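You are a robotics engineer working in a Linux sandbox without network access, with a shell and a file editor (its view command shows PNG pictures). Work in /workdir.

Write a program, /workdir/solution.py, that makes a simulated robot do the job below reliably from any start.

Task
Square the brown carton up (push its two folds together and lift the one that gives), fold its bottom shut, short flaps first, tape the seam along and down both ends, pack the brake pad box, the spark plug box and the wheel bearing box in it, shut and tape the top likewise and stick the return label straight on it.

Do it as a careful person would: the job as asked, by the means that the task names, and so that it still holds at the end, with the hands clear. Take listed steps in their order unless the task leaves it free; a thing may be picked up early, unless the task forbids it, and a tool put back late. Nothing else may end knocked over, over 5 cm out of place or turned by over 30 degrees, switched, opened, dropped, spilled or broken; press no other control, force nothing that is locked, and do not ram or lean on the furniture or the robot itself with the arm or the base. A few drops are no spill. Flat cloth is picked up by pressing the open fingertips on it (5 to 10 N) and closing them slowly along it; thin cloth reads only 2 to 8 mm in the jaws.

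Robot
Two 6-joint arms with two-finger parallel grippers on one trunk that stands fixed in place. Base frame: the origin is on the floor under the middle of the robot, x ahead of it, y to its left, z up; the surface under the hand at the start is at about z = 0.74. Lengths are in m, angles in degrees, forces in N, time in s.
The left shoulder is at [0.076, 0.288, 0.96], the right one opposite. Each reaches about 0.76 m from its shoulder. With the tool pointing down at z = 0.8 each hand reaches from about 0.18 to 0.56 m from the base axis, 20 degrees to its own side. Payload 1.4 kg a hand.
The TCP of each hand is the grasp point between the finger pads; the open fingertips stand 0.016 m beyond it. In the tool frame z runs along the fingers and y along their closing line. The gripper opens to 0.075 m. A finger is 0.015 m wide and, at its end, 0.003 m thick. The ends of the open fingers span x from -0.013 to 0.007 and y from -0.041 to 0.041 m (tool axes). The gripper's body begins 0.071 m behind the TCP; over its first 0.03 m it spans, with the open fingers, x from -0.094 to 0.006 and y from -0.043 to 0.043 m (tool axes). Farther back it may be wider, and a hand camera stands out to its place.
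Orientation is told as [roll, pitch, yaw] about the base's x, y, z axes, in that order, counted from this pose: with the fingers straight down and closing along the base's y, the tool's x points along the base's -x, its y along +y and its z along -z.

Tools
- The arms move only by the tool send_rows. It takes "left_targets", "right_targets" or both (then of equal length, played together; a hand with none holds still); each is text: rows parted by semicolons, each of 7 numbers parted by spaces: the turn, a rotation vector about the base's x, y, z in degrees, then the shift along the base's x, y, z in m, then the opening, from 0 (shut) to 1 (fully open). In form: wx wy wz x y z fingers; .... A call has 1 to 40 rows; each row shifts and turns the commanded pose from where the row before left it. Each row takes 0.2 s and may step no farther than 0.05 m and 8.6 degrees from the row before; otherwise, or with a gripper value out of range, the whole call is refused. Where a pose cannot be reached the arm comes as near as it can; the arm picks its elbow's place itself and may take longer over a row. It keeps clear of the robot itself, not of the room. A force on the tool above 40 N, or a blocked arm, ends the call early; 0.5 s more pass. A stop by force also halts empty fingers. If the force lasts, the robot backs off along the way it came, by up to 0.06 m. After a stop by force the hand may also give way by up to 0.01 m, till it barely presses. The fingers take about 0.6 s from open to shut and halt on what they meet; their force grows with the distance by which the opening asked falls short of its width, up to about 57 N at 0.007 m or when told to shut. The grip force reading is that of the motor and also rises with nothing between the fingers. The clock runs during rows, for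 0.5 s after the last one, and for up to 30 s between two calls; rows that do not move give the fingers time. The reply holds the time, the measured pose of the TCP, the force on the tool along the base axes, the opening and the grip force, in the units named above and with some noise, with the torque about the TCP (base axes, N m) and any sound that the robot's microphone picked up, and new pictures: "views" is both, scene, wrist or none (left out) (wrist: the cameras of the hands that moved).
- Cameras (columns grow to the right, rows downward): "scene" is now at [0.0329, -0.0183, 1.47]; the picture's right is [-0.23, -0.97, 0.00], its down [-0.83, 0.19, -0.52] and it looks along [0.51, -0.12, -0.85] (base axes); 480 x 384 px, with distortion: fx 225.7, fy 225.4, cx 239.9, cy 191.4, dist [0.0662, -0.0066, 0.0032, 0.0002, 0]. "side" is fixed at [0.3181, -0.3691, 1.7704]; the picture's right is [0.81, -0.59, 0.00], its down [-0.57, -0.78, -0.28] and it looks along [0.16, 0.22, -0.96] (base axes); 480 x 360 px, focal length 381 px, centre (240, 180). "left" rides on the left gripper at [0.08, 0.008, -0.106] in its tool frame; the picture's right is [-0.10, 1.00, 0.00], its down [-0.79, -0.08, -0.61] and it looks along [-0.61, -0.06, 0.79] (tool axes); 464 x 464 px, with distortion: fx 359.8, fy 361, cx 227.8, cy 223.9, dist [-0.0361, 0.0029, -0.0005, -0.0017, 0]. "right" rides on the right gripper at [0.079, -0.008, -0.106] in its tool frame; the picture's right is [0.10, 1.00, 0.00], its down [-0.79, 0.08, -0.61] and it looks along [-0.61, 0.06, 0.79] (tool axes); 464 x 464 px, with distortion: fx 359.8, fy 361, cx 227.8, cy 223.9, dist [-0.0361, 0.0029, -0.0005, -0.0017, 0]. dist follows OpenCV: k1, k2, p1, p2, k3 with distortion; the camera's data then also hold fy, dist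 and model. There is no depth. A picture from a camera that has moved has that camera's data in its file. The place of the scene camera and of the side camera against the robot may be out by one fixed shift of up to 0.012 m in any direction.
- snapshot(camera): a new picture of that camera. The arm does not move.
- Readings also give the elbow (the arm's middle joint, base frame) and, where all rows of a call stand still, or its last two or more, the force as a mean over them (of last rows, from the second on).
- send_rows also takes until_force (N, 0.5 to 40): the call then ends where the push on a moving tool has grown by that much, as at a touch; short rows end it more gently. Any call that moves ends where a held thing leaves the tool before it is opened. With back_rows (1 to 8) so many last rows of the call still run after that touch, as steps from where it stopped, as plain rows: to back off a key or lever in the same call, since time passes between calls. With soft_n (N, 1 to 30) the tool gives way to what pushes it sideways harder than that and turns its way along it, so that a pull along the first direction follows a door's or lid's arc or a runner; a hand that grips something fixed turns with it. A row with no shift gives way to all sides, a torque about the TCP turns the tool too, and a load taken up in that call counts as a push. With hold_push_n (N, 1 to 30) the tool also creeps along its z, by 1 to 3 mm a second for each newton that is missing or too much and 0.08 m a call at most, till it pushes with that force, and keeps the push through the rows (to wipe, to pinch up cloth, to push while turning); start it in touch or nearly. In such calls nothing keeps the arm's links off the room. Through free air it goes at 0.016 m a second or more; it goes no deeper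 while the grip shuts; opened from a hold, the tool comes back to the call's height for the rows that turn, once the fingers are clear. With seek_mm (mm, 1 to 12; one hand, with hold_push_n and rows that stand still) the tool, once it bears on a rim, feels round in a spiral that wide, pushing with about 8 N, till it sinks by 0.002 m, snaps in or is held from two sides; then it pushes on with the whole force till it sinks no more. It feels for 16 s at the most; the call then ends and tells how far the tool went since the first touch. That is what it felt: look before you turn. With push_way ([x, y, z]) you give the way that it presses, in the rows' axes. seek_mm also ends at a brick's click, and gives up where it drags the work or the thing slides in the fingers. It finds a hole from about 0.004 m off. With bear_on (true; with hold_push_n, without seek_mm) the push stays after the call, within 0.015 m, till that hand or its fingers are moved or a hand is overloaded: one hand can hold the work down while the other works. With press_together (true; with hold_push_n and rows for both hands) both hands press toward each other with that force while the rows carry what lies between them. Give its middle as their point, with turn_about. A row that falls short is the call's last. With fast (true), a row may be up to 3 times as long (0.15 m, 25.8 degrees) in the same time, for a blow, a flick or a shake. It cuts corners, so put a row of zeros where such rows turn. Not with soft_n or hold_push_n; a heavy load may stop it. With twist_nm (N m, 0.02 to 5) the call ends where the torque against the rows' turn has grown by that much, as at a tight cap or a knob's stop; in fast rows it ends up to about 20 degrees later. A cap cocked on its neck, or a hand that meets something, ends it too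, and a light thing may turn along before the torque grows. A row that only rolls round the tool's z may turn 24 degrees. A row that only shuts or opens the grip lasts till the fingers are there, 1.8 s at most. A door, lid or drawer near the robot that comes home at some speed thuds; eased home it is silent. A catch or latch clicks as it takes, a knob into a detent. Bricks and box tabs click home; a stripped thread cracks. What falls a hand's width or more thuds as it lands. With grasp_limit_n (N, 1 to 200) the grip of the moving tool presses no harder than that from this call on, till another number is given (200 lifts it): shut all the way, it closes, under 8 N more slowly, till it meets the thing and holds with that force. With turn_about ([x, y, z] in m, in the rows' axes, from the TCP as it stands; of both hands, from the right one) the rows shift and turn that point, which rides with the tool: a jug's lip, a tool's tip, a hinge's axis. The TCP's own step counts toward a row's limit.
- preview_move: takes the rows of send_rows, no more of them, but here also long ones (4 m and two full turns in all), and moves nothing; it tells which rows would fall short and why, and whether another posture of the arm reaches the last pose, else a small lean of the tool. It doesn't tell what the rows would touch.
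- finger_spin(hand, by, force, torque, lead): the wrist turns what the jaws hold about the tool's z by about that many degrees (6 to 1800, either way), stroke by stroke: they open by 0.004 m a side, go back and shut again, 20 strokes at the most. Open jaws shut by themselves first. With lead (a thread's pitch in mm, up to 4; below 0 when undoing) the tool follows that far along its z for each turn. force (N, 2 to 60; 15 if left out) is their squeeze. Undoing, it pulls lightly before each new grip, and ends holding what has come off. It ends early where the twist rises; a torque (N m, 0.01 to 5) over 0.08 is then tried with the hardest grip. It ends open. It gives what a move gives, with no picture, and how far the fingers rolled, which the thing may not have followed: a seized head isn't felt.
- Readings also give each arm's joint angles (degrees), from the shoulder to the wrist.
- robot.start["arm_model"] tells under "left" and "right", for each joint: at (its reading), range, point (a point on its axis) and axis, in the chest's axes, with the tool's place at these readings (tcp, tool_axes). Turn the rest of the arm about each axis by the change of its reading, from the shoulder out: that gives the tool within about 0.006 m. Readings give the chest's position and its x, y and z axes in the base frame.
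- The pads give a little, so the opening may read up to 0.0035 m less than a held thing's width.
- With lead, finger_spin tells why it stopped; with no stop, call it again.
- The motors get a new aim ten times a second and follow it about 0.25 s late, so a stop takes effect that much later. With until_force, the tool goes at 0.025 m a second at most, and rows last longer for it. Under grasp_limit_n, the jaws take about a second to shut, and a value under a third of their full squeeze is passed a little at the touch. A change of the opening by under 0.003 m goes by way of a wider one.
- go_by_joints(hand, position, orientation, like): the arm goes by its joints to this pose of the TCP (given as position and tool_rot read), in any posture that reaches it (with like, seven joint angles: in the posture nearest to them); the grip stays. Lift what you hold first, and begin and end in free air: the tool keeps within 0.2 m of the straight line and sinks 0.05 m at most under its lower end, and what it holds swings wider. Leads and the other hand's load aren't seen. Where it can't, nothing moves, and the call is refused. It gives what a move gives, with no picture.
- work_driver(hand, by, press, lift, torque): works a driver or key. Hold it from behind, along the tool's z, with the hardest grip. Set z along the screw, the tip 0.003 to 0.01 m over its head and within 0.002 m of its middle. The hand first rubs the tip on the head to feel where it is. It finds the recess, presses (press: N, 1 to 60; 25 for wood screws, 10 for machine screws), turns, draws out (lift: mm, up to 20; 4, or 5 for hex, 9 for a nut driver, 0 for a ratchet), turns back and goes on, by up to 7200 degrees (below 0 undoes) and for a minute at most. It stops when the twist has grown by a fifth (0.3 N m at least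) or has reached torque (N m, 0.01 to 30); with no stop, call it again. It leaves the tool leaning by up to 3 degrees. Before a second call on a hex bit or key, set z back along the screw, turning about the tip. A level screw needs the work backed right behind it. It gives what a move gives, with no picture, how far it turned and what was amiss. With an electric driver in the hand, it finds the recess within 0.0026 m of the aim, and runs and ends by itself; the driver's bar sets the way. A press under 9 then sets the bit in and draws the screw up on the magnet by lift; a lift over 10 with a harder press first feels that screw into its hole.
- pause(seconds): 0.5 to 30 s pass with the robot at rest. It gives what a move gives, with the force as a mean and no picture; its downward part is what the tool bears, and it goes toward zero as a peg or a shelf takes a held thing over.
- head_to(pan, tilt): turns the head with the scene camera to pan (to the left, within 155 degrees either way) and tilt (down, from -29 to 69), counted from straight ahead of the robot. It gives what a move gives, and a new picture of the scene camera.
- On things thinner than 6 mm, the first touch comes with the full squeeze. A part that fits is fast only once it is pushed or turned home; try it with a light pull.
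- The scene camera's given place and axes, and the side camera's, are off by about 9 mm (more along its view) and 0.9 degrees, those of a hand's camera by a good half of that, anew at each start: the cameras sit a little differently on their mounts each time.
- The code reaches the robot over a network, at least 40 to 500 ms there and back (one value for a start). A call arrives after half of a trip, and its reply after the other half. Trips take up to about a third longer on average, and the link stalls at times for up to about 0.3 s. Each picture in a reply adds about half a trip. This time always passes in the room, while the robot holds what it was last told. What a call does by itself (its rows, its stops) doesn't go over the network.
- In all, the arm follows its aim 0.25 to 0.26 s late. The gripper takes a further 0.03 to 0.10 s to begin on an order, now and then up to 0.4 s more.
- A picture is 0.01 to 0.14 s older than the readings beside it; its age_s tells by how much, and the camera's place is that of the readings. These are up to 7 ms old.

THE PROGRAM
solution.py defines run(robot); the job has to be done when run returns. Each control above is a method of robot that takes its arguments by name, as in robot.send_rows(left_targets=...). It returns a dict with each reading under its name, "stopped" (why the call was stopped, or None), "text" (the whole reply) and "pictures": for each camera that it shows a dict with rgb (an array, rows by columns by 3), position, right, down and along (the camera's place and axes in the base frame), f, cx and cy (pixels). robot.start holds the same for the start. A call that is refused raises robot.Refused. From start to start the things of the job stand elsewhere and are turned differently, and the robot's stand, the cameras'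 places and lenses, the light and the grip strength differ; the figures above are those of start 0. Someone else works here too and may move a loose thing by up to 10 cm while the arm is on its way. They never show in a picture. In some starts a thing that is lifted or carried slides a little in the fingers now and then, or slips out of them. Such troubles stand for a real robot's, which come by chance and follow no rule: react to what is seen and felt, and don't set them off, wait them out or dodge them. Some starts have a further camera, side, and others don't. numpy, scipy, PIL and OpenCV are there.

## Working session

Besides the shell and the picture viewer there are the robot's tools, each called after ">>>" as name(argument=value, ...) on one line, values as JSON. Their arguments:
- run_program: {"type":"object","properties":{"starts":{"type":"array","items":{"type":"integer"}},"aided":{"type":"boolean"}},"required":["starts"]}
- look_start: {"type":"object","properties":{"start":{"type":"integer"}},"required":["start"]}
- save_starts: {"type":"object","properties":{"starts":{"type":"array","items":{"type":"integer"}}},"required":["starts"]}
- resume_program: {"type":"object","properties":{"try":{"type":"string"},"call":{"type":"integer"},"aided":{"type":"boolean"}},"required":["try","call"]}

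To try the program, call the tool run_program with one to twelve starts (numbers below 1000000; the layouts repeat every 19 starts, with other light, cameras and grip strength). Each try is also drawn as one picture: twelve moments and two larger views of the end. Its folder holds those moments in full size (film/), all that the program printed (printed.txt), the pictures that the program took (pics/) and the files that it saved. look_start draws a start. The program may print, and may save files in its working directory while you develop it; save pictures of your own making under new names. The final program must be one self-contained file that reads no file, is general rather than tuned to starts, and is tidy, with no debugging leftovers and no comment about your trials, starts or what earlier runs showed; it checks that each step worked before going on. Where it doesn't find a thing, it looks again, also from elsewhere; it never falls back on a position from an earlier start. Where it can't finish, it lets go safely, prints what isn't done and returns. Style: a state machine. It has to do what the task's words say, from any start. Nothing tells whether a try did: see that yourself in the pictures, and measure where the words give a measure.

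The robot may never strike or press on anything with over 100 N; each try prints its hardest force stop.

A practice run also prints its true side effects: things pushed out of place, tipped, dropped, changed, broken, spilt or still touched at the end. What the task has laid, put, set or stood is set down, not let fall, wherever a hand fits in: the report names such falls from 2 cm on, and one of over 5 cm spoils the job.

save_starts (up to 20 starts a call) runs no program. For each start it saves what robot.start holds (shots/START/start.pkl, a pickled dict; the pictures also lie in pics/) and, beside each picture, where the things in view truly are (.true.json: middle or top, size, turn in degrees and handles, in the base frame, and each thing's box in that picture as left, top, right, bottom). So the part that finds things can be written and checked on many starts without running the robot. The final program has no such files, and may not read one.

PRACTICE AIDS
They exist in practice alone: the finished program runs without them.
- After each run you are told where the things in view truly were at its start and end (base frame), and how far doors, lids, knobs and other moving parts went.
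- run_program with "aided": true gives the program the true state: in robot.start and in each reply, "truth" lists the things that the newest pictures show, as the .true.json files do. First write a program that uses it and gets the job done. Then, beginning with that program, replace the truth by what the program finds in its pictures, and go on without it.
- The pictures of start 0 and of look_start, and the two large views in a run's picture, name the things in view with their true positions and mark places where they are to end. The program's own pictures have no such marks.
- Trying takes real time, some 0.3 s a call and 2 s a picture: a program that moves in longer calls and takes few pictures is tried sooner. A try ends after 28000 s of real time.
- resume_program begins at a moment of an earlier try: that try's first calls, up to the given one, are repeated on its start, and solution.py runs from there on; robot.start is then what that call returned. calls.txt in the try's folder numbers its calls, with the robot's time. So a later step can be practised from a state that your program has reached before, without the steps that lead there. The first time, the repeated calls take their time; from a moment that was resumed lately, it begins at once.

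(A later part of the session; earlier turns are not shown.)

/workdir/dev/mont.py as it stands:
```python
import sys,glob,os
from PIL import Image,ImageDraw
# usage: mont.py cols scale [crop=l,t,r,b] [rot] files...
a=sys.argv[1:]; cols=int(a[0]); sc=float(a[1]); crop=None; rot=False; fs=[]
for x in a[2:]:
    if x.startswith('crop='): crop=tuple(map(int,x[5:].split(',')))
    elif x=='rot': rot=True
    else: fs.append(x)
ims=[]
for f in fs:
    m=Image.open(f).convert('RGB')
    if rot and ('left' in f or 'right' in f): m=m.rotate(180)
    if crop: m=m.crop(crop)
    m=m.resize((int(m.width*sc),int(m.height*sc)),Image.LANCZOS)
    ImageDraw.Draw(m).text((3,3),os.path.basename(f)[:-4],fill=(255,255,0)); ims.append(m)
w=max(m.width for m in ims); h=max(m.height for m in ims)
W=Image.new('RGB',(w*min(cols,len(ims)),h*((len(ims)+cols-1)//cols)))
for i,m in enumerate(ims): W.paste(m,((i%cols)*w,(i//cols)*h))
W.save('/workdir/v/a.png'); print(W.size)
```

```bash
cd /workdir && cat dev/j.sh dev/jhook.py dev/hook.py dev/truth.py dev/lg.py dev/dry2.py dev/off.py dev/cam.py dev/base.py
```

```text
#!/bin/bash
# j.sh TRY CALL [STOP states] | j.sh - START [STOP]
cd /workdir; t=$1; c=$2; echo "STOP='''$3'''.split()" > /tmp/st.py
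if [ $t = - ]; then a=$c; else python3 dev/st.py $t $c >> /tmp/st.py; a="$t $c"
python3 -c "
import pickle,glob;print('JOB=%r'%[m for m in pickle.load(open(glob.glob('runs/${t}_*/marks.pkl')[0],'rb')) if m['n']==$c][-1])" >> /tmp/st.py; fi
cat src/a_geo.py src/b_body.py src/c_model.py src/e_job.py dev/hook.py dev/truth.py /tmp/st.py dev/jhook.py $EXTRA > solution.py
python3 dev/dry2.py $a 2>&1 | grep -vE "^[0-9]+ .*Fl \["
import base64, traceback
DRY='dry' in sys.argv[0]
def freeze(o):
    if isinstance(o,Carton): return ('$C',o.centre.tolist(),o.axes.tolist(),[float(v) for v in o.flaps],o.legs)
    if isinstance(o,np.ndarray): return ('$A',o.tolist())
    if hasattr(o,'_fields'): return ('$N',type(o).__name__,[freeze(v) for v in o])
    if isinstance(o,dict): return {k:freeze(v) for k,v in o.items()}
    if isinstance(o,(list,tuple)): return type(o)(freeze(v) for v in o)
    return o.item() if isinstance(o,np.generic) else o
def thaw(o):
    if isinstance(o,tuple) and o and isinstance(o[0],str) and o[0][:1]=='$':
        return Carton(np.array(o[1]),np.array(o[2]),o[3],o[4]) if o[0]=='$C' else np.array(o[1]) if o[0]=='$A' else globals()[o[1]](*thaw(o[2]))
    if isinstance(o,dict): return {k:thaw(v) for k,v in o.items()}
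    if isinstance(o,(list,tuple)): return type(o)(thaw(v) for v in o)
    return o
def run(robot):
    b=Dev(robot,globals().get('STATE')); job=Job(b,TruthEyes(b)); state='survey'; marks=[]; b.job=job
    if 'JOB' in globals():
        state=JOB['state']; job.__dict__.update(thaw(JOB['job'])); b.load=thaw(JOB['load']); job.eyes.headed=True
    try:
        for _ in range(40):
            marks.append(dict(n=b.n,state=state,job=freeze({k:v for k,v in job.__dict__.items() if k not in('body','eyes')}),load=freeze(b.load)))
            print('##',b.n,state)
            if state in STOP or not hasattr(job,state) or sum(m['state']==state for m in marks[-5:])>3: break
            state=getattr(job,state)()
    except Trouble as e: print('TROUBLE',b.n,e,[v for k,v in b.last.items() if 'reach' in k],[f.lineno for f in traceback.extract_tb(e.__traceback__)][1:])
    finally: b.flush(); pickle.dump(marks,open('marks.pkl','wb'))
import pickle, sys, time
np.set_printoptions(precision=4,suppress=True,linewidth=200)
A=vec
def R2rpy(R): return Rotation.from_matrix(R@DOWN).as_euler('xyz',degrees=True)
class Dev(Body):
    def __init__(s,robot,state=None):
        if state and 'arm_model' not in robot.start:
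            robot.start['arm_model']=ARM
        Body.__init__(s,robot); s.log=[]; s.n=0; s.last=robot.start
        if state:
            s.aim={h:(np.array(state[h][0]),tool(*state[h][1])) for h in HANDS}; s.opening={h:state[h][2] for h in HANDS}; s.n=state['n']
    def state(s):
        d={h:([round(float(v),5) for v in s.aim[h][0]],[round(float(v),3) for v in R2rpy(s.aim[h][1])],float(s.opening[h])) for h in HANDS}; d['n']=s.n
        return d
    def call(s,name,**k):
        if s.log: s.log[-1]['state']=s.state()
        r=Body.call(s,name,**k); s.n+=1; s.last=r
        if 'heard' in r.get('text',''): print('   >>',s.n,r['text'].split('heard')[1].split('\n')[0])
        s.log.append(dict(n=s.n,name=name,state=s.state(),r={k:v for k,v in s.reading.items() if k!='pictures'},pics={c:{a:b for a,b in p.items() if a!='rgb'} for c,p in r['pictures'].items()}))
        for c,p in r['pictures'].items(): cv2.imwrite('c%03d_%s.png'%(s.n,c),np.ascontiguousarray(p['rgb'][:,:,::-1]))
        return r
    def flush(s):
        if s.log: s.log[-1]['state']=s.state()
        pickle.dump(s.log,open('log.pkl','wb'))
    def truth(s): return {t['name']:t for t in s.last.get('truth') or []}
    def rep(s,tag='',cam='scene'):
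        for c in cam.split(): s.call('snapshot',camera=c)
        T=s.truth(); c=T.get('brown carton',{})
        print(s.n,tag,'Fl',s.force('left').round(),'Fr',s.force('right').round(),c.get('centre'),c.get('yaw'),c.get('tilt'),'|',' '.join('%s %.0f'%(''.join(w[0] for w in n.split()[2:]),t['now']) for n,t in T.items() if 'now' in t and 'back wall' not in n and abs(t['now'])>2.5))
        for n,t in T.items():
            if ('tape' in n or 'strip' in n) and 'gun' not in n: print(t)
def run(robot):
    b=Dev(robot,globals().get('STATE'))
    try: exp(b)
    except Trouble as e: print('TROUBLE',b.n,e,[v for k,v in b.last.items() if 'reach' in k])
    finally: b.flush()
def seq(L): return {h:[w[h] for w in L] for h in L[0]}
ARM={'left': {'at': [35.11, 22.28, 0.0, 83.17, 74.2, 90.71, 34.28], 'range': [[-148.0, 173.0], [-88.0, 118.0], [0.0, 0.0], [2.0, 175.0], [-88.0, 88.0], [2.0, 178.0], [-118.0, 118.0]], 'point': [[0.06, 0.3, -0.0409], [0.0763, 0.2885, 0.0], [0.0763, 0.2885, 0.0], [0.1582, 0.2309, 0.2443], [0.3645, 0.0859, 0.2368], [0.3972, 0.0629, 0.1631], [0.3653, 0.0859, 0.1275]], 'axis': [[0.0, 0.0, -1.0], [0.5752, 0.818, 0.0], [0.0, 0.0, 0.0], [0.5752, 0.818, 0.0], [0.5752, 0.818, 0.0], [0.818, -0.5752, 0.006], [-0.012, -0.0068, 0.9999]], 'slides': [False, False, False, False, False, False, False], 'tcp': [0.3229, 0.0874, -0.004], 'tool_axes': [[-0.9998, 0.0145, -0.0119], [0.0144, 0.9999, 0.0069], [0.012, 0.0068, -0.9999]]}, 'right': {'at': [8.15, 2.92, 0.0, 107.4, 69.72, 90.65, 7.78], 'range': [[-148.0, 173.0], [-88.0, 118.0], [0.0, 0.0], [2.0, 175.0], [-88.0, 88.0], [2.0, 178.0], [-118.0, 118.0]], 'point': [[0.06, -0.3, -0.0409], [0.0798, -0.2971, 0.0], [0.0798, -0.2971, 0.0], [0.0931, -0.2952, 0.2637], [0.3412, -0.2597, 0.2348], [0.3802, -0.2541, 0.1608], [0.3412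, -0.2601, 0.1255]], 'axis': [[0.0, 0.0, 1.0], [-0.1417, 0.9899, 0.0], [0.0, 0.0, 0.0], [-0.1417, 0.9899, 0.0], [-0.1417, 0.9899, 0.0], [-0.9899, -0.1417, 0.0006], [0.001, -0.0113, -0.9999]], 'slides': [False, False, False, False, False, False, False], 'tcp': [0.2973, -0.2619, -0.0055], 'tool_axes': [[-1.0, -0.0064, -0.0009], [-0.0064, 0.9999, -0.0113], [0.001, -0.0113, -0.9999]]}}
STAND_X={11:0.53,16:0.55,2:0.68,5:0.66}
class TruthEyes:
    def __init__(s,b): s.b=b; s.headed=False
    def T(s):
        if not s.headed: s.b.call('head_to',pan=-15,tilt=55); s.headed=True
        else: s.b.call('snapshot',camera='scene')
        return s.b.truth()
    def survey(s):
        T={**{t['name']:t for t in s.b.robot.start.get('truth',[])},**s.T()}; th={}
        if DRY: T=DRYTRUTH
        for n,k in(('brake pad box','brake'),('spark plug box','spark'),('wheel bearing box','bearing'),('label feeder','feeder')):
            t=T[n]; th[k]=Block(A(*t['centre']),yawed(t['yaw']),A(*t['size'])/2)
        c=T['brown carton']['centre']; th['stand']=Block(A(min(c[0]+0.2,0.72)+0.095,-0.2,0.87),np.eye(3),A(.095,.25,.135))
        return th,s.gun_of(T['red tape gun']),np.clip(c[0]-0.15,0.17,0.33)
    def gun_of(s,t): G=yawed(t['yaw']); return A(*t['centre'])-G@A(-0.0365,-0.0085,0),G
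    def gun(s,guess):
        T=s.T(); return guess if DRY else s.gun_of(T['red tape gun'])
    def box(s,name,guess):
        T=s.T()
        if DRY: return guess
        t=[v for n,v in T.items() if name in n][0]; return Block(A(*t['centre']),yawed(t['yaw']),A(*t['size'])/2)
    def blank(s,guess):
        T=s.T()
        if DRY and guess: return guess
        if DRY: T=DRYTRUTH
        w=T.get('brown carton left wall',T.get('brown carton right wall',{'now':2})); c=T['brown carton']; ax=yawed(c['yaw']+180)
        f=A(*c['centre'])+0.12*ax[:,0]; f[2]=0.74; print('   blank',f,c['yaw'],w['now'],'tilt',c['tilt']); return Blank(f,ax,w['now'])
    def carton(s,guess):
        T=s.T()
        if DRY: return guess
        P=lambda n:A(*T['brown carton'+n]['centre']) if 'brown carton'+n in T else None
        for u,v in((' left wall',' right wall'),(' back wall','')):
            if P(u) is not None and P(v) is not None: c=(P(u)+P(v))/2; break
        hd=heading(guess.axes[:,0]); yaw=hd+wrap(T['brown carton']['yaw']-hd,180)
        K=guess.settled(c[0],c[1],yawed(yaw-hd)@guess.axes); K=Carton(K.centre,K.axes,K.flaps,K.legs)
        for n,t in T.items():
            if n.endswith('flap') and (A(*t['centre'])-c)@K.axes[:,2]>-0.02:
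                d=K.axes.T@(A(*t['centre'])-c); K.flaps[(2+int(d[1]<0)) if ('front' in n or 'back' in n) else int(d[0]<0)]=t['now']
        print('   carton',c,'h',yaw,'tilt',T['brown carton']['tilt'],np.round(K.flaps),'shear',T.get('brown carton left wall',{}).get('now'),'legs',[round(t['now']) for n,t in T.items() if n.endswith('flap') and (A(*t['centre'])-c)@K.axes[:,2]<-0.02])
        return K
import sys
exec(open('/workdir/dev/off.py').read())
t=sys.argv[1]
for n in sys.argv[2:]:
    e=entry(t,int(n)); r=e['r']
    for h in('left','right'): print(n,h[0],'cmd',np.round(e['state'][h][0],3),np.round(e['state'][h][1]),'is',np.round(r[h+'_position'],3),np.round(r[h+'_tool_rot']),'F',np.round(r[h+'_ft_force']),r[h+'_opening'])
import sys,pickle,os,glob,numpy as np
os.makedirs('/tmp/dry',exist_ok=True); src=open('/workdir/solution.py').read(); os.chdir('/tmp/dry')
G={}; exec(compile(src,'solution.py','exec'),G); tool,turn,R2rpy,Arm=[G[k] for k in('tool','turn','R2rpy','Arm')]
class Fake:
    class Refused(Exception): pass
    def __init__(s,a):
        if len(a)==1: s.start=pickle.load(open(f'/workdir/shots/{a[0]}/start.pkl','rb'))
        else:
            L=pickle.load(open(glob.glob(f'/workdir/runs/{a[0]}_*/log.pkl')[0],'rb')); e=[e for e in L if e['n']==int(a[1])][0]; s.start=dict(e['r'],pictures={})
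        s.k={h:Arm(G['ARM'][h],np.array([0,0,.96])) for h in G['ARM']}; s.r=dict(s.start); s.n=int(a[1]) if len(a)>1 else 0
        s.c={h:(np.array(s.r[h+'_position']),tool(*s.r[h+'_tool_rot'])) for h in s.k}
        if 'STATE' in G: s.c={h:(np.array(G['STATE'][h][0]),tool(*G['STATE'][h][1])) for h in s.k}
        s.r={k:v for k,v in s.r.items() if 'reach' not in k}
    def out(s,cam=None):
        s.n+=1
        for h in s.k: s.r[h+'_position']=list(s.c[h][0]); s.r[h+'_tool_rot']=list(R2rpy(s.c[h][1]))
        s.r['pictures']={cam:dict(rgb=np.zeros((8,8,3),np.uint8))} if cam else {}; s.r['stopped']=None
        return dict(s.r)
    def send_rows(s,**k):
        for h in s.k:
            if h+'_targets' in k:
                bad=[]
                for i,row in enumerate(k[h+'_targets'].split(';')):
                    x=np.array(row.split(),float); s.c[h]=(s.c[h][0]+x[3:6],turn(x[:3])@s.c[h][1]); m=s.k[h].room(*s.c[h])
                    if m<0: bad.append((round(float(m),1),i,np.degrees(s.k[h].angles(*s.c[h])[0]).round()))
                if bad: print(s.n+1,h,s.c[h][0].round(3),'BAD',len(bad),min(bad,key=lambda b:b[0]))
        return s.out()
    def snapshot(s,camera): return s.out(camera)
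    def pause(s,seconds): return s.out()
    def head_to(s,pan,tilt): return s.out('scene')
if len(sys.argv)==2:
    import json; G['DRYTRUTH']={'red tape gun':dict(centre=[0.484,-0.52,0.769],yaw=10)}
    for f in glob.glob(f'/workdir/shots/{sys.argv[1]}/pics/*.true.json'):
        T=json.load(open(f)); G['DRYTRUTH'].update({t['name']:t for t in (T if isinstance(T,list) else T.get('things',T))})
G['run'](Fake(sys.argv[1:]))
import pickle,glob,json
exec(open('/workdir/dev/kin.py').read()); exec(open('/workdir/dev/cam.py').read())
np.set_printoptions(precision=4,suppress=True,linewidth=200)
def shot(i,c): return Cam(pickle.load(open(f'/workdir/shots/{i}/start.pkl','rb'))['pictures'][c])
def rundir(t): return glob.glob(f'/workdir/runs/{int(t):03d}_*')[0]
def entry(t,n): return [e for e in pickle.load(open(rundir(t)+'/log.pkl','rb')) if e['n']==n][0]
def pic(t,n,c): return Cam(dict(entry(t,n)['pics'][c],rgb=cv2.imread(rundir(t)+'/c%03d_%s.png'%(n,c))[:,:,::-1].copy()))
def save(ims,cols=9,name='a'):
    h=max(m.shape[0] for m in ims); w=max(m.shape[1] for m in ims); cols=min(cols,len(ims)); W=np.zeros((h*((len(ims)+cols-1)//cols),w*cols,3),np.uint8)
    for i,m in enumerate(ims): W[i//cols*h:i//cols*h+m.shape[0],i%cols*w:i%cols*w+m.shape[1]]=m
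    cv2.imwrite(f'/workdir/v/{name}.png',W[:,:,::-1])
class Cam:
    def __init__(s,p):
        s.rgb=p.get('rgb'); s.p=np.array(p['position'],float)
        u,_,vt=np.linalg.svd(np.array([p['right'],p['down'],p['along']],float)); s.R=u@vt
        s.f=np.array([p['f'],p.get('fy',p['f'])]); s.c=np.array([p['cx'],p['cy']]); s.k=np.array(p.get('dist',[0]*5),float)
    def proj(s,P):
        v=(np.asarray(P,float)-s.p)@s.R.T; z=np.maximum(v[...,2],1e-3); x=v[...,0]/z; y=v[...,1]/z; r=x*x+y*y; k=s.k
        d=1+k[0]*r+k[1]*r*r+k[4]*r**3
        return np.stack([x*d+2*k[2]*x*y+k[3]*(r+2*x*x),y*d+k[2]*(r+2*y*y)+2*k[3]*x*y],-1)*s.f+s.c
    def ray(s,uv):
        uv=np.asarray(uv,float); K=np.array([[s.f[0],0,s.c[0]],[0,s.f[1],s.c[1]],[0,0,1]])
        n=cv2.undistortPoints(uv.reshape(-1,1,2),K,s.k).reshape(-1,2)
        return (np.c_[n,np.ones(len(n))]@s.R).reshape(*uv.shape[:-1],3)
    def hit(s,uv,z):
        d=s.ray(uv); return s.p+d*((z-s.p[2])/d[...,2:3])
    def plan(s,o,ex,ey,n,m):
        i,j=np.mgrid[0:n,0:m]; uv=s.proj(np.asarray(o)+i[...,None]*np.asarray(ex)+j[...,None]*np.asarray(ey)).astype(np.float32)
        return cv2.remap(s.rgb,uv[...,0],uv[...,1],cv2.INTER_CUBIC)
exec(open('/workdir/src/a_geo.py').read()); exec(open('/workdir/src/b_body.py').read()); exec(open('/workdir/src/c_model.py').read()); exec(open('/workdir/dev/hook.py').read())
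class _R:
    start=pickle.load(open('/workdir/shots/14/start.pkl','rb'))
B=Body(_R)
```

```bash
cd /workdir && cat dev/ops3.py dev/ops4.py dev/y4.py; cat dev/x9.py dev/x10.py; python dev/lg.py 041 7 8 9 10; cat runs/041_start14/printed.txt | head -40
```

```text
ROLLER=A(0.105,-0.058,0)
GUN_SPHERES=np.array([(0.03*math.cos(a),0.03*math.sin(a),0,0.033) for a in np.arange(6)*math.pi/3]+[(0.105,-0.058,w,0.013) for w in(-0.015,0.015)]+[(0.07,-0.035,0,0.028)]+[(u,-0.0255,0,0.017) for u in(-0.12,-0.145,-0.172)])
def true_gun(b,guess):
    if 'dry' in sys.argv[0] or 'red tape gun' not in b.truth(): return guess
    t=b.truth()['red tape gun']; G=yawed(t['yaw']); return A(*t['centre'])-G@A(-0.0365,-0.0085,0),G
def grasp_of(pitch,rev,ug=-0.09,dw=-0.004): return A(ug,-0.0255,dw),tool(0,-pitch,0)@(yawed(180) if rev else np.eye(3))
def comp(a,c): return a[0]+a[1]@c[0],a[1]@c[1]
def inv(a): return -a[1].T@a[0],a[1].T
def gun_blocks(g): return [Block(g[0]+g[1]@A(0.03,-0.005,0),g[1],A(0.087,0.062,0.029)),Block(g[0]+g[1]@A(-0.125,-0.0255,0),g[1],A(0.063,0.011,0.017))]
def take_gun(b,g,grasp,blocks):
    p,R=comp(g,grasp); b.grip('right',0.75); b.travel('right',(p+0.06*Z,R),blocks+gun_blocks(g)); b.track([{'right':(p+0.03*Z,R)},{'right':(p,R)},{'right':(p,R)}],step=0.02)
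    print('at',b.pose('right')[0]-p); b.grip('right',0); b.follow({'right':b.aim['right']},rest=2); print('width',b.width('right'))
def gun_cmd(b,g,grasp,F=A(0,0,0),W=3.6):
    p,R=comp(g,grasp); return b.arms['right'].pushing(p,R,[(g[0]+g[1]@ROLLER,F),(g[0]+g[1]@A(-0.02,-0.01,0),W*Z)])
def gun_at(roller,T,al):
    a=math.radians(al); u=-Z*math.cos(a)-T*math.sin(a); w=np.cross(Z,T); G=np.column_stack([u,np.cross(w,u),w]); return roller-G@ROLLER,G
def load_gun(b,grasp):
    o,G=inv(grasp); b.load['right']=np.c_[o+GUN_SPHERES[:,:3]@G.T,GUN_SPHERES[:,3]]
def hold_pose(b,K,s,dz,F,lat=0,tilt=45):
    R=across(K,0,tilt); t=K.at(s,lat,HEIGHT/2+0.004+dz); return b.arms['left'].pushing(behind(t,R),R,[(t,-F*Z)])
def show(b,*keys):
    for n,t in b.truth().items():
        if any(k in n for k in keys): print('   ',{k:v for k,v in t.items() if k not in('box','size','foot_top_z')})
def gun_true(b,K):
    t=b.truth().get('red tape gun')
    if not t: return ''
    c=A(*t['centre']); hd=A(*t['handles'][0]); T=K.axes[:,0]; d=c-hd
    al=math.degrees(math.atan2(-d@T,-d[2]))-10.3; o,G=gun_at(0*Z,T,al); ro=c-G@A(-0.0365,-0.0085,0)+G@ROLLER
    lat=(c-K.centre)@K.axes[:,1]+(d@K.axes[:,1])*1.45
    return 'al %.0f roller s %.4f lat %.4f z %.4f'%(al,(ro-K.centre)@T,lat,ro[2]-K.centre[2]-0.053)
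def news(b):
    for n,t in b.truth().items():
        if not any(k in n for k in('brown carton','box','label','red tape gun')): print('   NEW',t)
    t=b.truth().get('red tape gun',{}); x={k:v for k,v in t.items() if k not in('name','centre','size','yaw','tilt','foot_top_z','handles','box')}
    if x: print('   gun',x)
class Taper:
    def __init__(s,b,K,grasp): s.b,s.K,s.grasp,s.lag=b,K,grasp,np.zeros(6)
    def now(s):
        g=comp(s.b.pose('right'),inv(s.grasp)); return g[0]+g[1]@ROLLER,g[1]
    def go(s,st,z,al,F=None,n=1,lat=-0.011,gain=0.6):
        b,K,arm=s.b,s.K,s.b.arms['right']; T=K.axes[:,0]; ro=K.at(st,lat,0.053+z); F=0*T if F is None else F
        for _ in range(n):
            q=arm.angles(*gun_cmd(b,gun_at(ro,T,al),s.grasp,F))[0]
            b.follow({'right':arm.chain(q+s.lag)[:2]},step=0.012,swing=4)
            want=ro
            if F.any(): want=ro+unit(F)*((s.now()[0]-ro)@unit(F))
            e=arm.angles(*comp(gun_at(want,T,al),s.grasp))[0]-arm.angles(*b.pose('right'))[0]
            s.lag+=gain*e*min(1,0.012/np.linalg.norm(want-s.now()[0]+1e-9))
    def say(s,cams='side'):
        b,K=s.b,s.K; txt=b.last.get('text','')
        r,G=s.now()
        for c in cams.split(): b.call('snapshot',camera=c)
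        print(b.n,'F',(K.axes.T@b.force('right')).round(),'read',(K.axes.T@(r-K.centre)-0.053*Z).round(3),'al %.0f'%math.degrees(math.atan2(-G[:,0]@K.axes[:,0],-G[2,0])),'|',gun_true(b,K) if cams else '',b.truth().get('brown carton',{}).get('centre','') if cams else '')

def put_gun(b,r,blocks,g=(A(0.49,-0.46,0.769),yawed(57))):
    b.travel('right',gun_cmd(b,(g[0]+0.08*Z,g[1]),r),blocks); b.follow({'right':gun_cmd(b,(g[0]-0.004*Z,g[1]),r,W=0)},step=0.015); b.grip('right',0.75); b.shift({'right':0.09*Z}); b.load['right']=np.zeros((0,4))
def look_at(b,h,target,dist,blocks,dirs):
    best=None
    for d in dirs:
        for spin in range(0,360,30):
            d=unit(np.array(d,float)); x=unit(np.cross(d,Z+0.01*X)); x=turn(spin*d)@x
            C=np.column_stack([x,np.cross(d,x),d]); s=SIDE[h]
            M=np.column_stack([A(-0.1*s,1,0),A(-0.79,-0.08*s,-0.61),A(-0.61,-0.06*s,0.79)]); u,_,vt=np.linalg.svd(M); R=C@(u@vt).T
            p=target-d*dist-R@A(0.08,0.008*s,-0.106); w=b.worth(h,p[None,None],R[None,None],[blocks],others=[b.pose(OTHER[h])],touching=False)[0]
            if best is None or w>best[0]+0.05: best=(w,p,R)
    print('look',round(best[0],2)); b.travel(h,best[1:],blocks); b.call('snapshot',camera=h)
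def clasp2(b,way,blocks,at=(0,0)):
    out={}
    for h in HANDS:
        s=SIDE[h]; G=[];tag=[]
        for gam in (45,55,62,68):
            for psi in range(0,360,10):
                lean=vec(0,math.cos(math.radians(psi)),math.sin(math.radians(psi)))
                z=-s*X*math.cos(math.radians(gam))-lean*math.sin(math.radians(gam))
                for cam in (1,-1):
                    x=cam*np.cross(X,lean); G.append(np.column_stack([x,np.cross(z,x),z])); tag.append((gam,psi,cam))
        G=np.array(G); R=np.array([[k.axes@g for k in way] for g in G])
        tips=np.array([k.at(s*(LENGTH/2+0.008),*at) for k in way])
        w=b.worth(h,behind(tips,R),R,[blocks+k.blocks() for k in way],0); j=np.argmax(w); print(h,w[j].round(2),tag[j],(w>0.7).sum())
        out[h]=G[j]
    return out
def held2(b,G,k,F,gap=0,at=(0,0),W=0):
    o={}
    for h in HANDS:
        s=SIDE[h]; t=k.at(s*(LENGTH/2+0.005+gap),*at); R=k.axes@G[h]
        o[h]=b.arms[h].pushing(behind(t,R),R,[(t,-s*F*k.axes[:,0]+W*Z)])
    return o
def carry2(b,k0,k1,blocks,n=5,F=8,lift=0.02,at=(0,0)):
    way=between(k0,k1,n,lift); G=clasp2(b,way,blocks,at=at)
    for h in HANDS: b.grip(h,0); b.travel(h,held2(b,G,k0,0,0.025,at)[h],blocks+[k0.hull()])
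    b.follow(held2(b,G,k0,F,at=at),step=0.012,swing=3,rest=1); b.rep('clasped')
    b.follow(seq([held2(b,G,k,F,at=at,W=0.5) for k in way[1:n//2+2]]),step=0.02,swing=5); b.rep('half')
    way[-1]=Carton(k1.centre-0.006*Z,k1.axes)
    b.follow(seq([held2(b,G,k,F,at=at) for k in way[n//2+2:]]),step=0.02,swing=5); b.rep('down')
    b.follow(held2(b,G,way[-1],0,0.025,at),step=0.012,swing=3); b.rep('let go')
def corner_hold(b,K,way,s=0.1):
    R=leanings(range(20,76,9),range(-135,1,12),range(-90,91,45)); tip=K.at(s,-0.068,0.053); p=behind(tip,R); ok=np.nonzero(b.arms['left'].room(p,R)>6)[0]; q=b.arms['left'].angles(p[ok],R[ok])[0]
    g=np.full(len(ok),1.)
    for w in way: g=np.minimum(g,b.gaps('left',q,[],0,w)[0].min(1))
    own=b.gaps('left',q,[K.trunk()],0,False)[0]; g[own[:,4:].min(1)<0.001]=-1
    j=np.argmax(g); print('hold',g[j].round(3),zyz(R[ok[j]])); return tip,R[ok[j]]
def exp(b):
    K=Carton(A(0.4075,-0.12,0.876),yawed(115),(90,90,90,90)); r=grasp_of(20,True); T=K.axes[:,0]; t=Taper(b,K,r); load_gun(b,r)
    arm=b.arms['right']; t.lag=arm.angles(*b.aim['right'])[0]-arm.angles(*gun_cmd(b,gun_at(K.at(0.138,-0.006,0.045),T,60),r))[0]
    t.go(0.14,-0.012,62,n=2); t.say('')
    tip,R=corner_hold(b,K,[comp(gun_at(K.at(0.134,-0.011,0.053+z),T,62),r) for z in(-0.012,-0.05)])
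    b.grip('left',0); b.travel('left',(behind(tip+0.025*Z,R),R),THINGS+[K.trunk()]); b.follow({'left':b.arms['left'].pushing(behind(tip,R),R,[(tip,-14*Z)])},step=0.015); b.rep('held','side')
    for z in(-0.015,-0.027,-0.04,-0.052): t.go(0.134,z,62,-5*T); t.say('')
    t.say('side')
    for al in(52,42,34,26,18): t.go(0.134,-0.052,al,-4*T); t.say('')
    t.say('side')
    for s in(0.15,0.165,0.18,0.2): t.go(s,-0.052,20); t.say('')
    t.say('side scene')
def run(robot):
    b=Bot(robot,STATE); b.show=lambda h:None
    c=A(0.438,-0.099,0.927); Q=rv([0,0,-7])
    def w(th,r=0.068,gap=0,F=0):
        t=math.radians(th); o={}
        for h,s in(('left',1),('right',-1)):
            R=Q@(rpy2R([0,-68,-90]) if s>0 else rpy2R([0,-42,25])); e=Q@X*s; n=e*math.cos(t)+Z*math.sin(t)
            p=tip(c+Q@Y*(0.09 if s>0 else 0.04)+e*(0.086-r*math.sin(t))+Z*r*math.cos(t)+n*(0.004+gap+0.008*(s>0)),R)
            o[h]=loaded(b,h,p,R,-F*n)
        return o
    R=rpy2R([0,-68,-90])
    b.move(left=[(A(0.45,0.1,1.03),rpy2R([0,-55,-80])),(A(0.53,0.09,1.0),R)],right=[(A(0.40,-0.27,1.04),rpy2R([0,-45,70])),(A(0.29,-0.24,1.02),rpy2R([0,-40,40]))])
    b.move(**w(0,gap=0.02),views='scene'); rep(b,'ready')
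    for th in (20,40,60,80,95): b.move(**seq([w(th-10,F=1+th/25),w(th,F=1+th/25)]),step=0.012,views='scene'); rep(b,th)
    b.move(**seq([w(70),w(40,gap=0.03)]),views='scene',step=0.012); rep(b,'free')
def run(robot):
    b=Bot(robot); b.show=lambda h:None
    b.move(left=(A(0.35,0.25,1.0),rpy2R([0,-30,0])))
    b.head(-10,35)
    p=A(0.40,-0.1,1.15)
    b.move(right=(p,rpy2R([0,-75,0])@rv([0,0,0]),0),views='scene')
    b.move(right=(p,rpy2R([0,-75,0])@rv([0,0,90]),0),views='scene')
    b.move(right=(p,rpy2R([0,-75,0])@rv([0,0,-90]),1),views='scene')
    b.move(right=(A(0.3,0.0,1.15),rpy2R([0,-75,70])@rv([0,0,0]),1),views='scene')
    b.move(right=(A(0.25,0.0,1.2),rpy2R([0,-75,70])@rv([0,0,90]),0),views='scene')
    b.move(right=(A(0.25,0.0,1.2),rpy2R([0,-75,70])@rv([0,0,-90]),0),views='scene')
    b.move(right=(A(0.25,0.0,1.2),rpy2R([0,-75,70])@rv([0,0,0]),0),views='scene')
7 l cmd [0.446 0.101 0.738] [-12.  -8.  -0.] is [0.448 0.097 0.753] [-13.  -8.  -0.] F [-1.  0.  5.] 0.0
7 r cmd [ 0.452 -0.38   0.744] [14. -9.  0.] is [ 0.456 -0.38   0.757] [ 14. -10.  -0.] F [ 1. -0.  5.] 0.0
8 l cmd [ 0.449 -0.017  0.775] [-30. -12.  -3.] is [0.449 0.06  0.754] [-16.  -9.  -1.] F [-2. 15.  3.] 0.0
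8 r cmd [ 0.431 -0.263  0.762] [32. -4.  1.] is [ 0.457 -0.35   0.757] [ 15. -10.   1.] F [ -0. -17.   6.] 0.0
9 l cmd [ 0.449 -0.015  0.774] [-29. -12.  -3.] is [0.449 0.06  0.754] [-16.  -9.  -1.] F [-1. 16.  4.] 0.0
9 r cmd [ 0.437 -0.249  0.834] [32. -5.  1.] is [ 0.462 -0.344  0.813] [ 14. -11.   1.] F [ -0. -20.   1.] 0.0
10 l cmd [0.451 0.057 0.754] [-18.  -5.   3.] is [0.451 0.057 0.754] [-18.  -5.   3.] F [1. 0. 0.] 0.0
10 r cmd [ 0.459 -0.346  0.884] [23. -9.  1.] is [ 0.459 -0.346  0.884] [23. -9.  1.] F [ 1. -0.  0.] 0.0
## 0 survey
   blank [0.46 0.06 0.74] -90.0 2 tilt 0
## 4 straighten
## 4 square
TROUBLE 10 a move was cut short: stopped in row 21 (left hand): the force on the tool passed its limit at 42 N (the readings are from after the stop); the commanded pose is now the measured one [] [681, 249]
```

```bash
cd /workdir && ls runs/041_start14 runs/041_start14/film; cat runs/041_start14/calls.txt | cut -c1-300 | tail -8; grep -n "def " dev/ops.py; sed -n 1,40p dev/ops.py; cat dev/x5.py dev/x6.py dev/x7.py
```

```text
runs/041_start14:
c003_scene.png
c004_scene.png
calls.txt
film
film.png
log.pkl
marks.pkl
pics
printed.txt
solution.py

runs/041_start14/film:
00_0s.png
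01_6s.png
02_6s.png
03_8s.png
04_8s.png
05_8s.png
06_16s.png
07_16s.png
08_23s.png
09_32s.png
10_32s.png
11_32s.png
3 7.7 s head_to
4 8.0 s snapshot
5 12.1 s send_rows
6 16.1 s send_rows
7 17.8 s send_rows
8 23.1 s send_rows
9 27.3 s send_rows
10 32.0 s send_rows
1:def true_carton(b,flaps=(0,0,0,0),legs=True,guess=None):
10:def clasp(b,way,blocks,opening=0.6,at=(0,0)):
26:def held_at(b,G,k,F,gap=0,at=(0,0),opening=0.6):
32:def between(k0,k1,n,lift):
38:def carry(b,k0,k1,blocks,n=5,F=8,lift=0.025,at=(0,0)):
46:def zyz(R): e=Rotation.from_matrix(R@DOWN).as_euler('ZYZ',degrees=True); return (round(wrap(e[0]+180)),round(e[1]),round(wrap(e[2]+180)))
47:def fold_plan(b,h,K,i,angles,off,blocks,others=None):
54:def fold(b,K,flap,angles,off,blocks,force):
57:    def w(a,gap=0,F=0):
def true_carton(b,flaps=(0,0,0,0),legs=True,guess=None):
    b.call('snapshot',camera='scene'); T=b.truth()
    if guess is not None and 'dry' in sys.argv[0]: return guess
    c=A(*T['brown carton inside']['top']); yaw=T['brown carton inside']['yaw']%180
    for u,v in(('left wall','right wall'),('back wall','')):
        u,v=('brown carton '+u).strip(),('brown carton '+v).strip()
        if u in T and v in T: c=(A(*T[u]['centre'])+T[v]['centre'])/2; break
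    c[2]=0.876 if legs else 0.7925
    print('carton',c,yaw); return Carton(c,yawed(yaw),flaps,legs)
def clasp(b,way,blocks,opening=0.6,at=(0,0)):
    """way: list of Cartons. Picks each hand's tool axes in the carton's axes"""
    out={}
    for h in HANDS:
        s=SIDE[h]; G=[];cost=[]
        for gam in (25,35,45,55):
            for psi in range(0,360,15):
                lean=vec(0,math.cos(math.radians(psi)),math.sin(math.radians(psi)))
                z=-s*X*math.cos(math.radians(gam))-lean*math.sin(math.radians(gam))
                for cam in (1,-1):
                    y=cam*np.cross(X,lean); G.append(np.column_stack([np.cross(y,z),y,z])); cost.append((gam,psi,cam))
        G=np.array(G); R=np.array([[k.axes@g for k in way] for g in G])
        tips=np.array([k.at(s*(LENGTH/2+0.006),*at) for k in way])
        w=b.worth(h,behind(tips,R),R,[blocks+k.blocks() for k in way],opening); j=np.argmax(w); print(h,w[j].round(2),cost[j],(w>0.7).sum())
        out[h]=G[j]
    return out
def held_at(b,G,k,F,gap=0,at=(0,0),opening=0.6):
    o={}
    for h in HANDS:
        s=SIDE[h]; t=k.at(s*(LENGTH/2+0.005+gap),*at); R=k.axes@G[h]
        o[h]=(*b.arms[h].pushing(behind(t,R),R,[(t,-s*F*k.axes[:,0]+0.5*Z*(F>0))]),opening)
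    return o
def between(k0,k1,n,lift):
    w=turn_of(k1.axes@k0.axes.T); out=[k0]
    for t in np.linspace(0,1,n):
        k=Carton(k0.centre+(k1.centre-k0.centre)*t,turn(w*t)@k0.axes,k0.flaps,k0.legs)
        c,ax,half=k.hull(); k.centre=k.centre+Z*max(0,TABLE+lift-(c[2]-np.abs(ax[2])@half)); out.append(k)
    return out+[k1]
def carry(b,k0,k1,blocks,n=5,F=8,lift=0.025,at=(0,0)):
    way=between(k0,k1,n,lift); G=clasp(b,way,blocks,at=at)
    for h in HANDS: b.grip(h,0.6); b.travel(h,held_at(b,G,k0,0,0.025,at)[h],blocks+[k0.hull()])
def run(robot):
    b=Bot(robot,STATE)
    b.snap('right'); pitch,ug=held(b) or (35,-0.1)
    T=rv([0,0,25])@X
    R=rpy2R([0,-25,-90])
    b.move(left=[(tip(A(0.44,0.035,0.85),R),R,1),(tip(A(0.44,0.035,0.78),R),R,1)])
    b.move(left=loaded(b,'left',tip(A(0.44,0.035,0.745),R),R,(0,0,-12)),step=0.01)
    b.move(right=[(A(0.38,-0.4,1.0),None),gun_tool(A(0.40,-0.30,0.83),T,-15,ug,pitch)],views='both',step=0.02,turn=6); pitch,ug=held(b) or (35,-0.1)
    b.snap('left'); raw(b,'tape')
def run(robot):
    b=Bot(robot,STATE); b.show=lambda h:None
    p,R=b.cmd['right']; b.move(right=[(A(0.42,-0.33,0.95),None),(A(0.3,-0.4,1.0),rpy2R([0,0,0]),1)])
    p,R=b.cmd['left']; R=rpy2R([-25,-10,0]); b.move(left=[(p+0.12*Z,None),(tip(A(0.45,0.11,0.9),R),R),(tip(A(0.45,0.088,0.83),R),R)])
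    t=dict(centre=[0.484,-0.481,.769],yaw=10)
    o,G=gunframe(t); ug=-0.09; pitch=25
    p=o+G@A(ug,-0.0255,-0.01); R=G@rpy2R([0,-pitch,0])
    b.move(right=[(p+0.13*Z,R),(p+0.05*Z,R)]); b.move(right=(p,R),step=0.015); b.grip('right',0)
    b.move(right=(p+0.1*Z,R),step=0.015,views='wrist'); pitch,ug=held(b) or (33,ug)
    def go(roller,yaw,F):
        G=rv([0,0,yaw]); p=roller+G@(A(ug,-0.0255,0)-ROLLER); R=G@rpy2R([0,-pitch,0])
        b.move(right=wrench(b,'right',p,R,[(roller,F*Y),(roller+G@(A(-0.02,-0.01,0)-ROLLER),3.6*Z)]),step=0.015,turn=5,hold=2); b.snap('scene')
        print(b.n,yaw,F,b.F('right').round(),b.F('left').round(),b.r['stopped']); b.carton(True)
    b.head(-15,58)
    go(A(0.44,-0.25,0.84),70,0); go(A(0.43,-0.19,0.83),85,0); go(A(0.43,-0.172,0.83),85,4); go(A(0.43,-0.172,0.83),85,8); go(A(0.455,-0.174,0.83),85,6); go(A(0.48,-0.176,0.83),85,5); go(A(0.50,-0.19,0.83),80,0); go(A(0.50,-0.23,0.83),70,0)
def run(robot):
    b=Bot(robot,STATE); b.show=lambda h:None
    p,R=b.cmd['left']; b.move(left=(p+0.12*Z,None))
    c=A(0.443,-0.041,0.828); yaw=-4
    b.move(**seq([sides(b,c+0.13*Z,yaw,30,0,0.025),sides(b,c,yaw,30,0,0.025)]))
    b.move(**sides(b,c,yaw,30,9),step=0.01,turn=3,hold=2,views='scene'); rep(b,'squeeze')
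    c2=A(0.46,-0.13,0.828)
    b.move(**seq([sides(b,c+0.02*Z,yaw,30,9),sides(b,c2+0.02*Z,0,30,9)]),step=0.015,views='scene'); rep(b,'moved')
    b.move(**seq([sides(b,c2-0.008*Z,0,30,9),sides(b,c2,0,30,0,0.02),sides(b,c2,0,72,0,0.02,up=0.025)]),step=0.015,views='scene'); rep(b,'regrip')
    b.move(**sides(b,c2,0,72,9,up=0.025),step=0.01,turn=3,hold=2,views='scene'); rep(b,'squeeze')
    c3=A(0.42,-0.13,0.876)
    for th in (0,30,60,90):
        b.move(**sides(b,c2+(c3-c2)*th/90+Z*{0:0.02,30:0.075,60:0.065,90:0.03}[th],0,72-th,9,up=0.025),step=0.015,turn=5,views='scene'); rep(b,th)
    b.move(**sides(b,c3-0.008*Z,0,-18,9,up=0.025),step=0.01,views='scene'); rep(b,'down')
    b.move(**sides(b,c3-0.008*Z,0,-18,0,0.02,up=0.025),step=0.01,views='scene'); rep(b,'open')
    b.move(**sides(b,c3+0.05*Z,0,20,0,0.08,up=0.025),views='scene'); rep(b,'away')
```

```bash
cd /workdir && python dev/mont.py 2 1 runs/041_start14/film/08_23s.png runs/041_start14/film/09_32s.png; grep -n "def run" -A22 runs/009_start14/solution.py | cut -c1-260; cat runs/009_start14/printed.txt | cut -c1-200 | head -50
```

```text
(1280, 400)
136:def run(robot):
137-    b=Bot(robot); b.show=lambda h:None
138-    def T(tag):
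139-        t=b.truth(); c=t.get('brown carton',{}); w=t.get('brown carton left wall',t.get('brown carton right wall',{}))
140-        print(tag,'Fl',b.F('left').round(),'Fr',b.F('right').round(),'roll',b.r['left_tool_rot'][0],b.r['right_tool_rot'][0],'z',b.r['left_position'][2],b.r['right_position'][2],c.get('centre'),c.get('tilt'),w.get('now'),b.r['stopped'] or '')
141-    b.move(left=(A(0.44,0.1,0.9),rpy2R([0,-10,0]),0),right=(A(0.44,-0.39,0.9),rpy2R([0,-10,0]),0))
142-    for rl,rr,side in[(-14,14,'r'),(-14,14,'l')]:
143-        Rl=rpy2R([rl,-10,0]); Rr=rpy2R([rr,-10,0])
144-        b.snap('side'); t=b.truth(); c=t['brown carton left wall']['centre']; yl=c[1]+0.085; yr=yl-0.41
145-        if t['brown carton left wall']['now']>5: break
146-        pl=tip(A(c[0]-0.005,yl+0.02,0.738),Rl); pr=tip(A(c[0]-0.005,yr-0.02,0.738),Rr)
147-        b.move(left=[(pl+0.06*Z,Rl),loaded(b,'left',pl,Rl,(0,0,-4))],right=[(pr+0.06*Z,Rr),loaded(b,'right',pr,Rr,(0,0,-3))],step=0.015)
148-        pl=pl-0.02*Y; pr=pr+0.02*Y
149-        print('variant',rl,rr,side,b.n)
150-        for F,dz in[(8,-0.01),(20,-0.01),(20,0.015),(20,0.025),(20,0.035),(20,0.05),(20,0.07)]:
151-            b.move(left=loaded(b,'left',pl+dz*Z*(side=='l'),Rl,(0,-F,-5*(side!='l'))),right=loaded(b,'right',pr+dz*Z*(side=='r'),Rr,(0,F,-5*(side!='r'))),step=0.005,turn=3,hold=2,views='wrist' if dz>0 else 'none')
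152-            if dz>0:T('  %d %.3f'%(F,dz))
153-        b.snap('side'); t=b.truth()
154-        if t['brown carton left wall']['now']>5: break
155-        b.move(left=[(pl,Rl),(pl+0.02*Y,Rl),(pl+0.02*Y+0.08*Z,Rl)],right=[(pr,Rr),(pr-0.02*Y,Rr),(pr-0.02*Y+0.08*Z,Rr)],step=0.015)
156-    print(b.state())
variant -14 14 r 3
  20 0.015 Fl [-2. 16.  3.] Fr [  2. -21.  -2.] roll -16.8 13.4 z 0.7538 0.7586 [0.459, -0.072, 0.742] 0 2.0 
  20 0.025 Fl [-1. 17.  4.] Fr [  0. -20.  -1.] roll -16.8 13.3 z 0.7538 0.7664 [0.46, -0.072, 0.742] 0 4.6 
  20 0.035 Fl [-2. 17.  3.] Fr [ -0. -20.  -1.] roll -16.7 13.3 z 0.7538 0.7786 [0.46, -0.072, 0.742] 0 8.8 
  20 0.050 Fl [-3. 16.  3.] Fr [ -1. -19.   1.] roll -16.7 13.3 z 0.7538 0.7951 [0.46, -0.072, 0.742] 0 14.5 
  20 0.070 Fl [-2. 16.  3.] Fr [  0. -18.   3.] roll -16.7 14.0 z 0.7538 0.8199 [0.46, -0.072, 0.742] 0 23.5 
{'left': ([0.444, -0.0304, 0.7815], [-31.591, -12.706, -3.57], 0.0), 'right': ([0.43055, -0.26352, 0.83787], [32.293, -4.375, 0.457], 0.0), 'n': 11}
```

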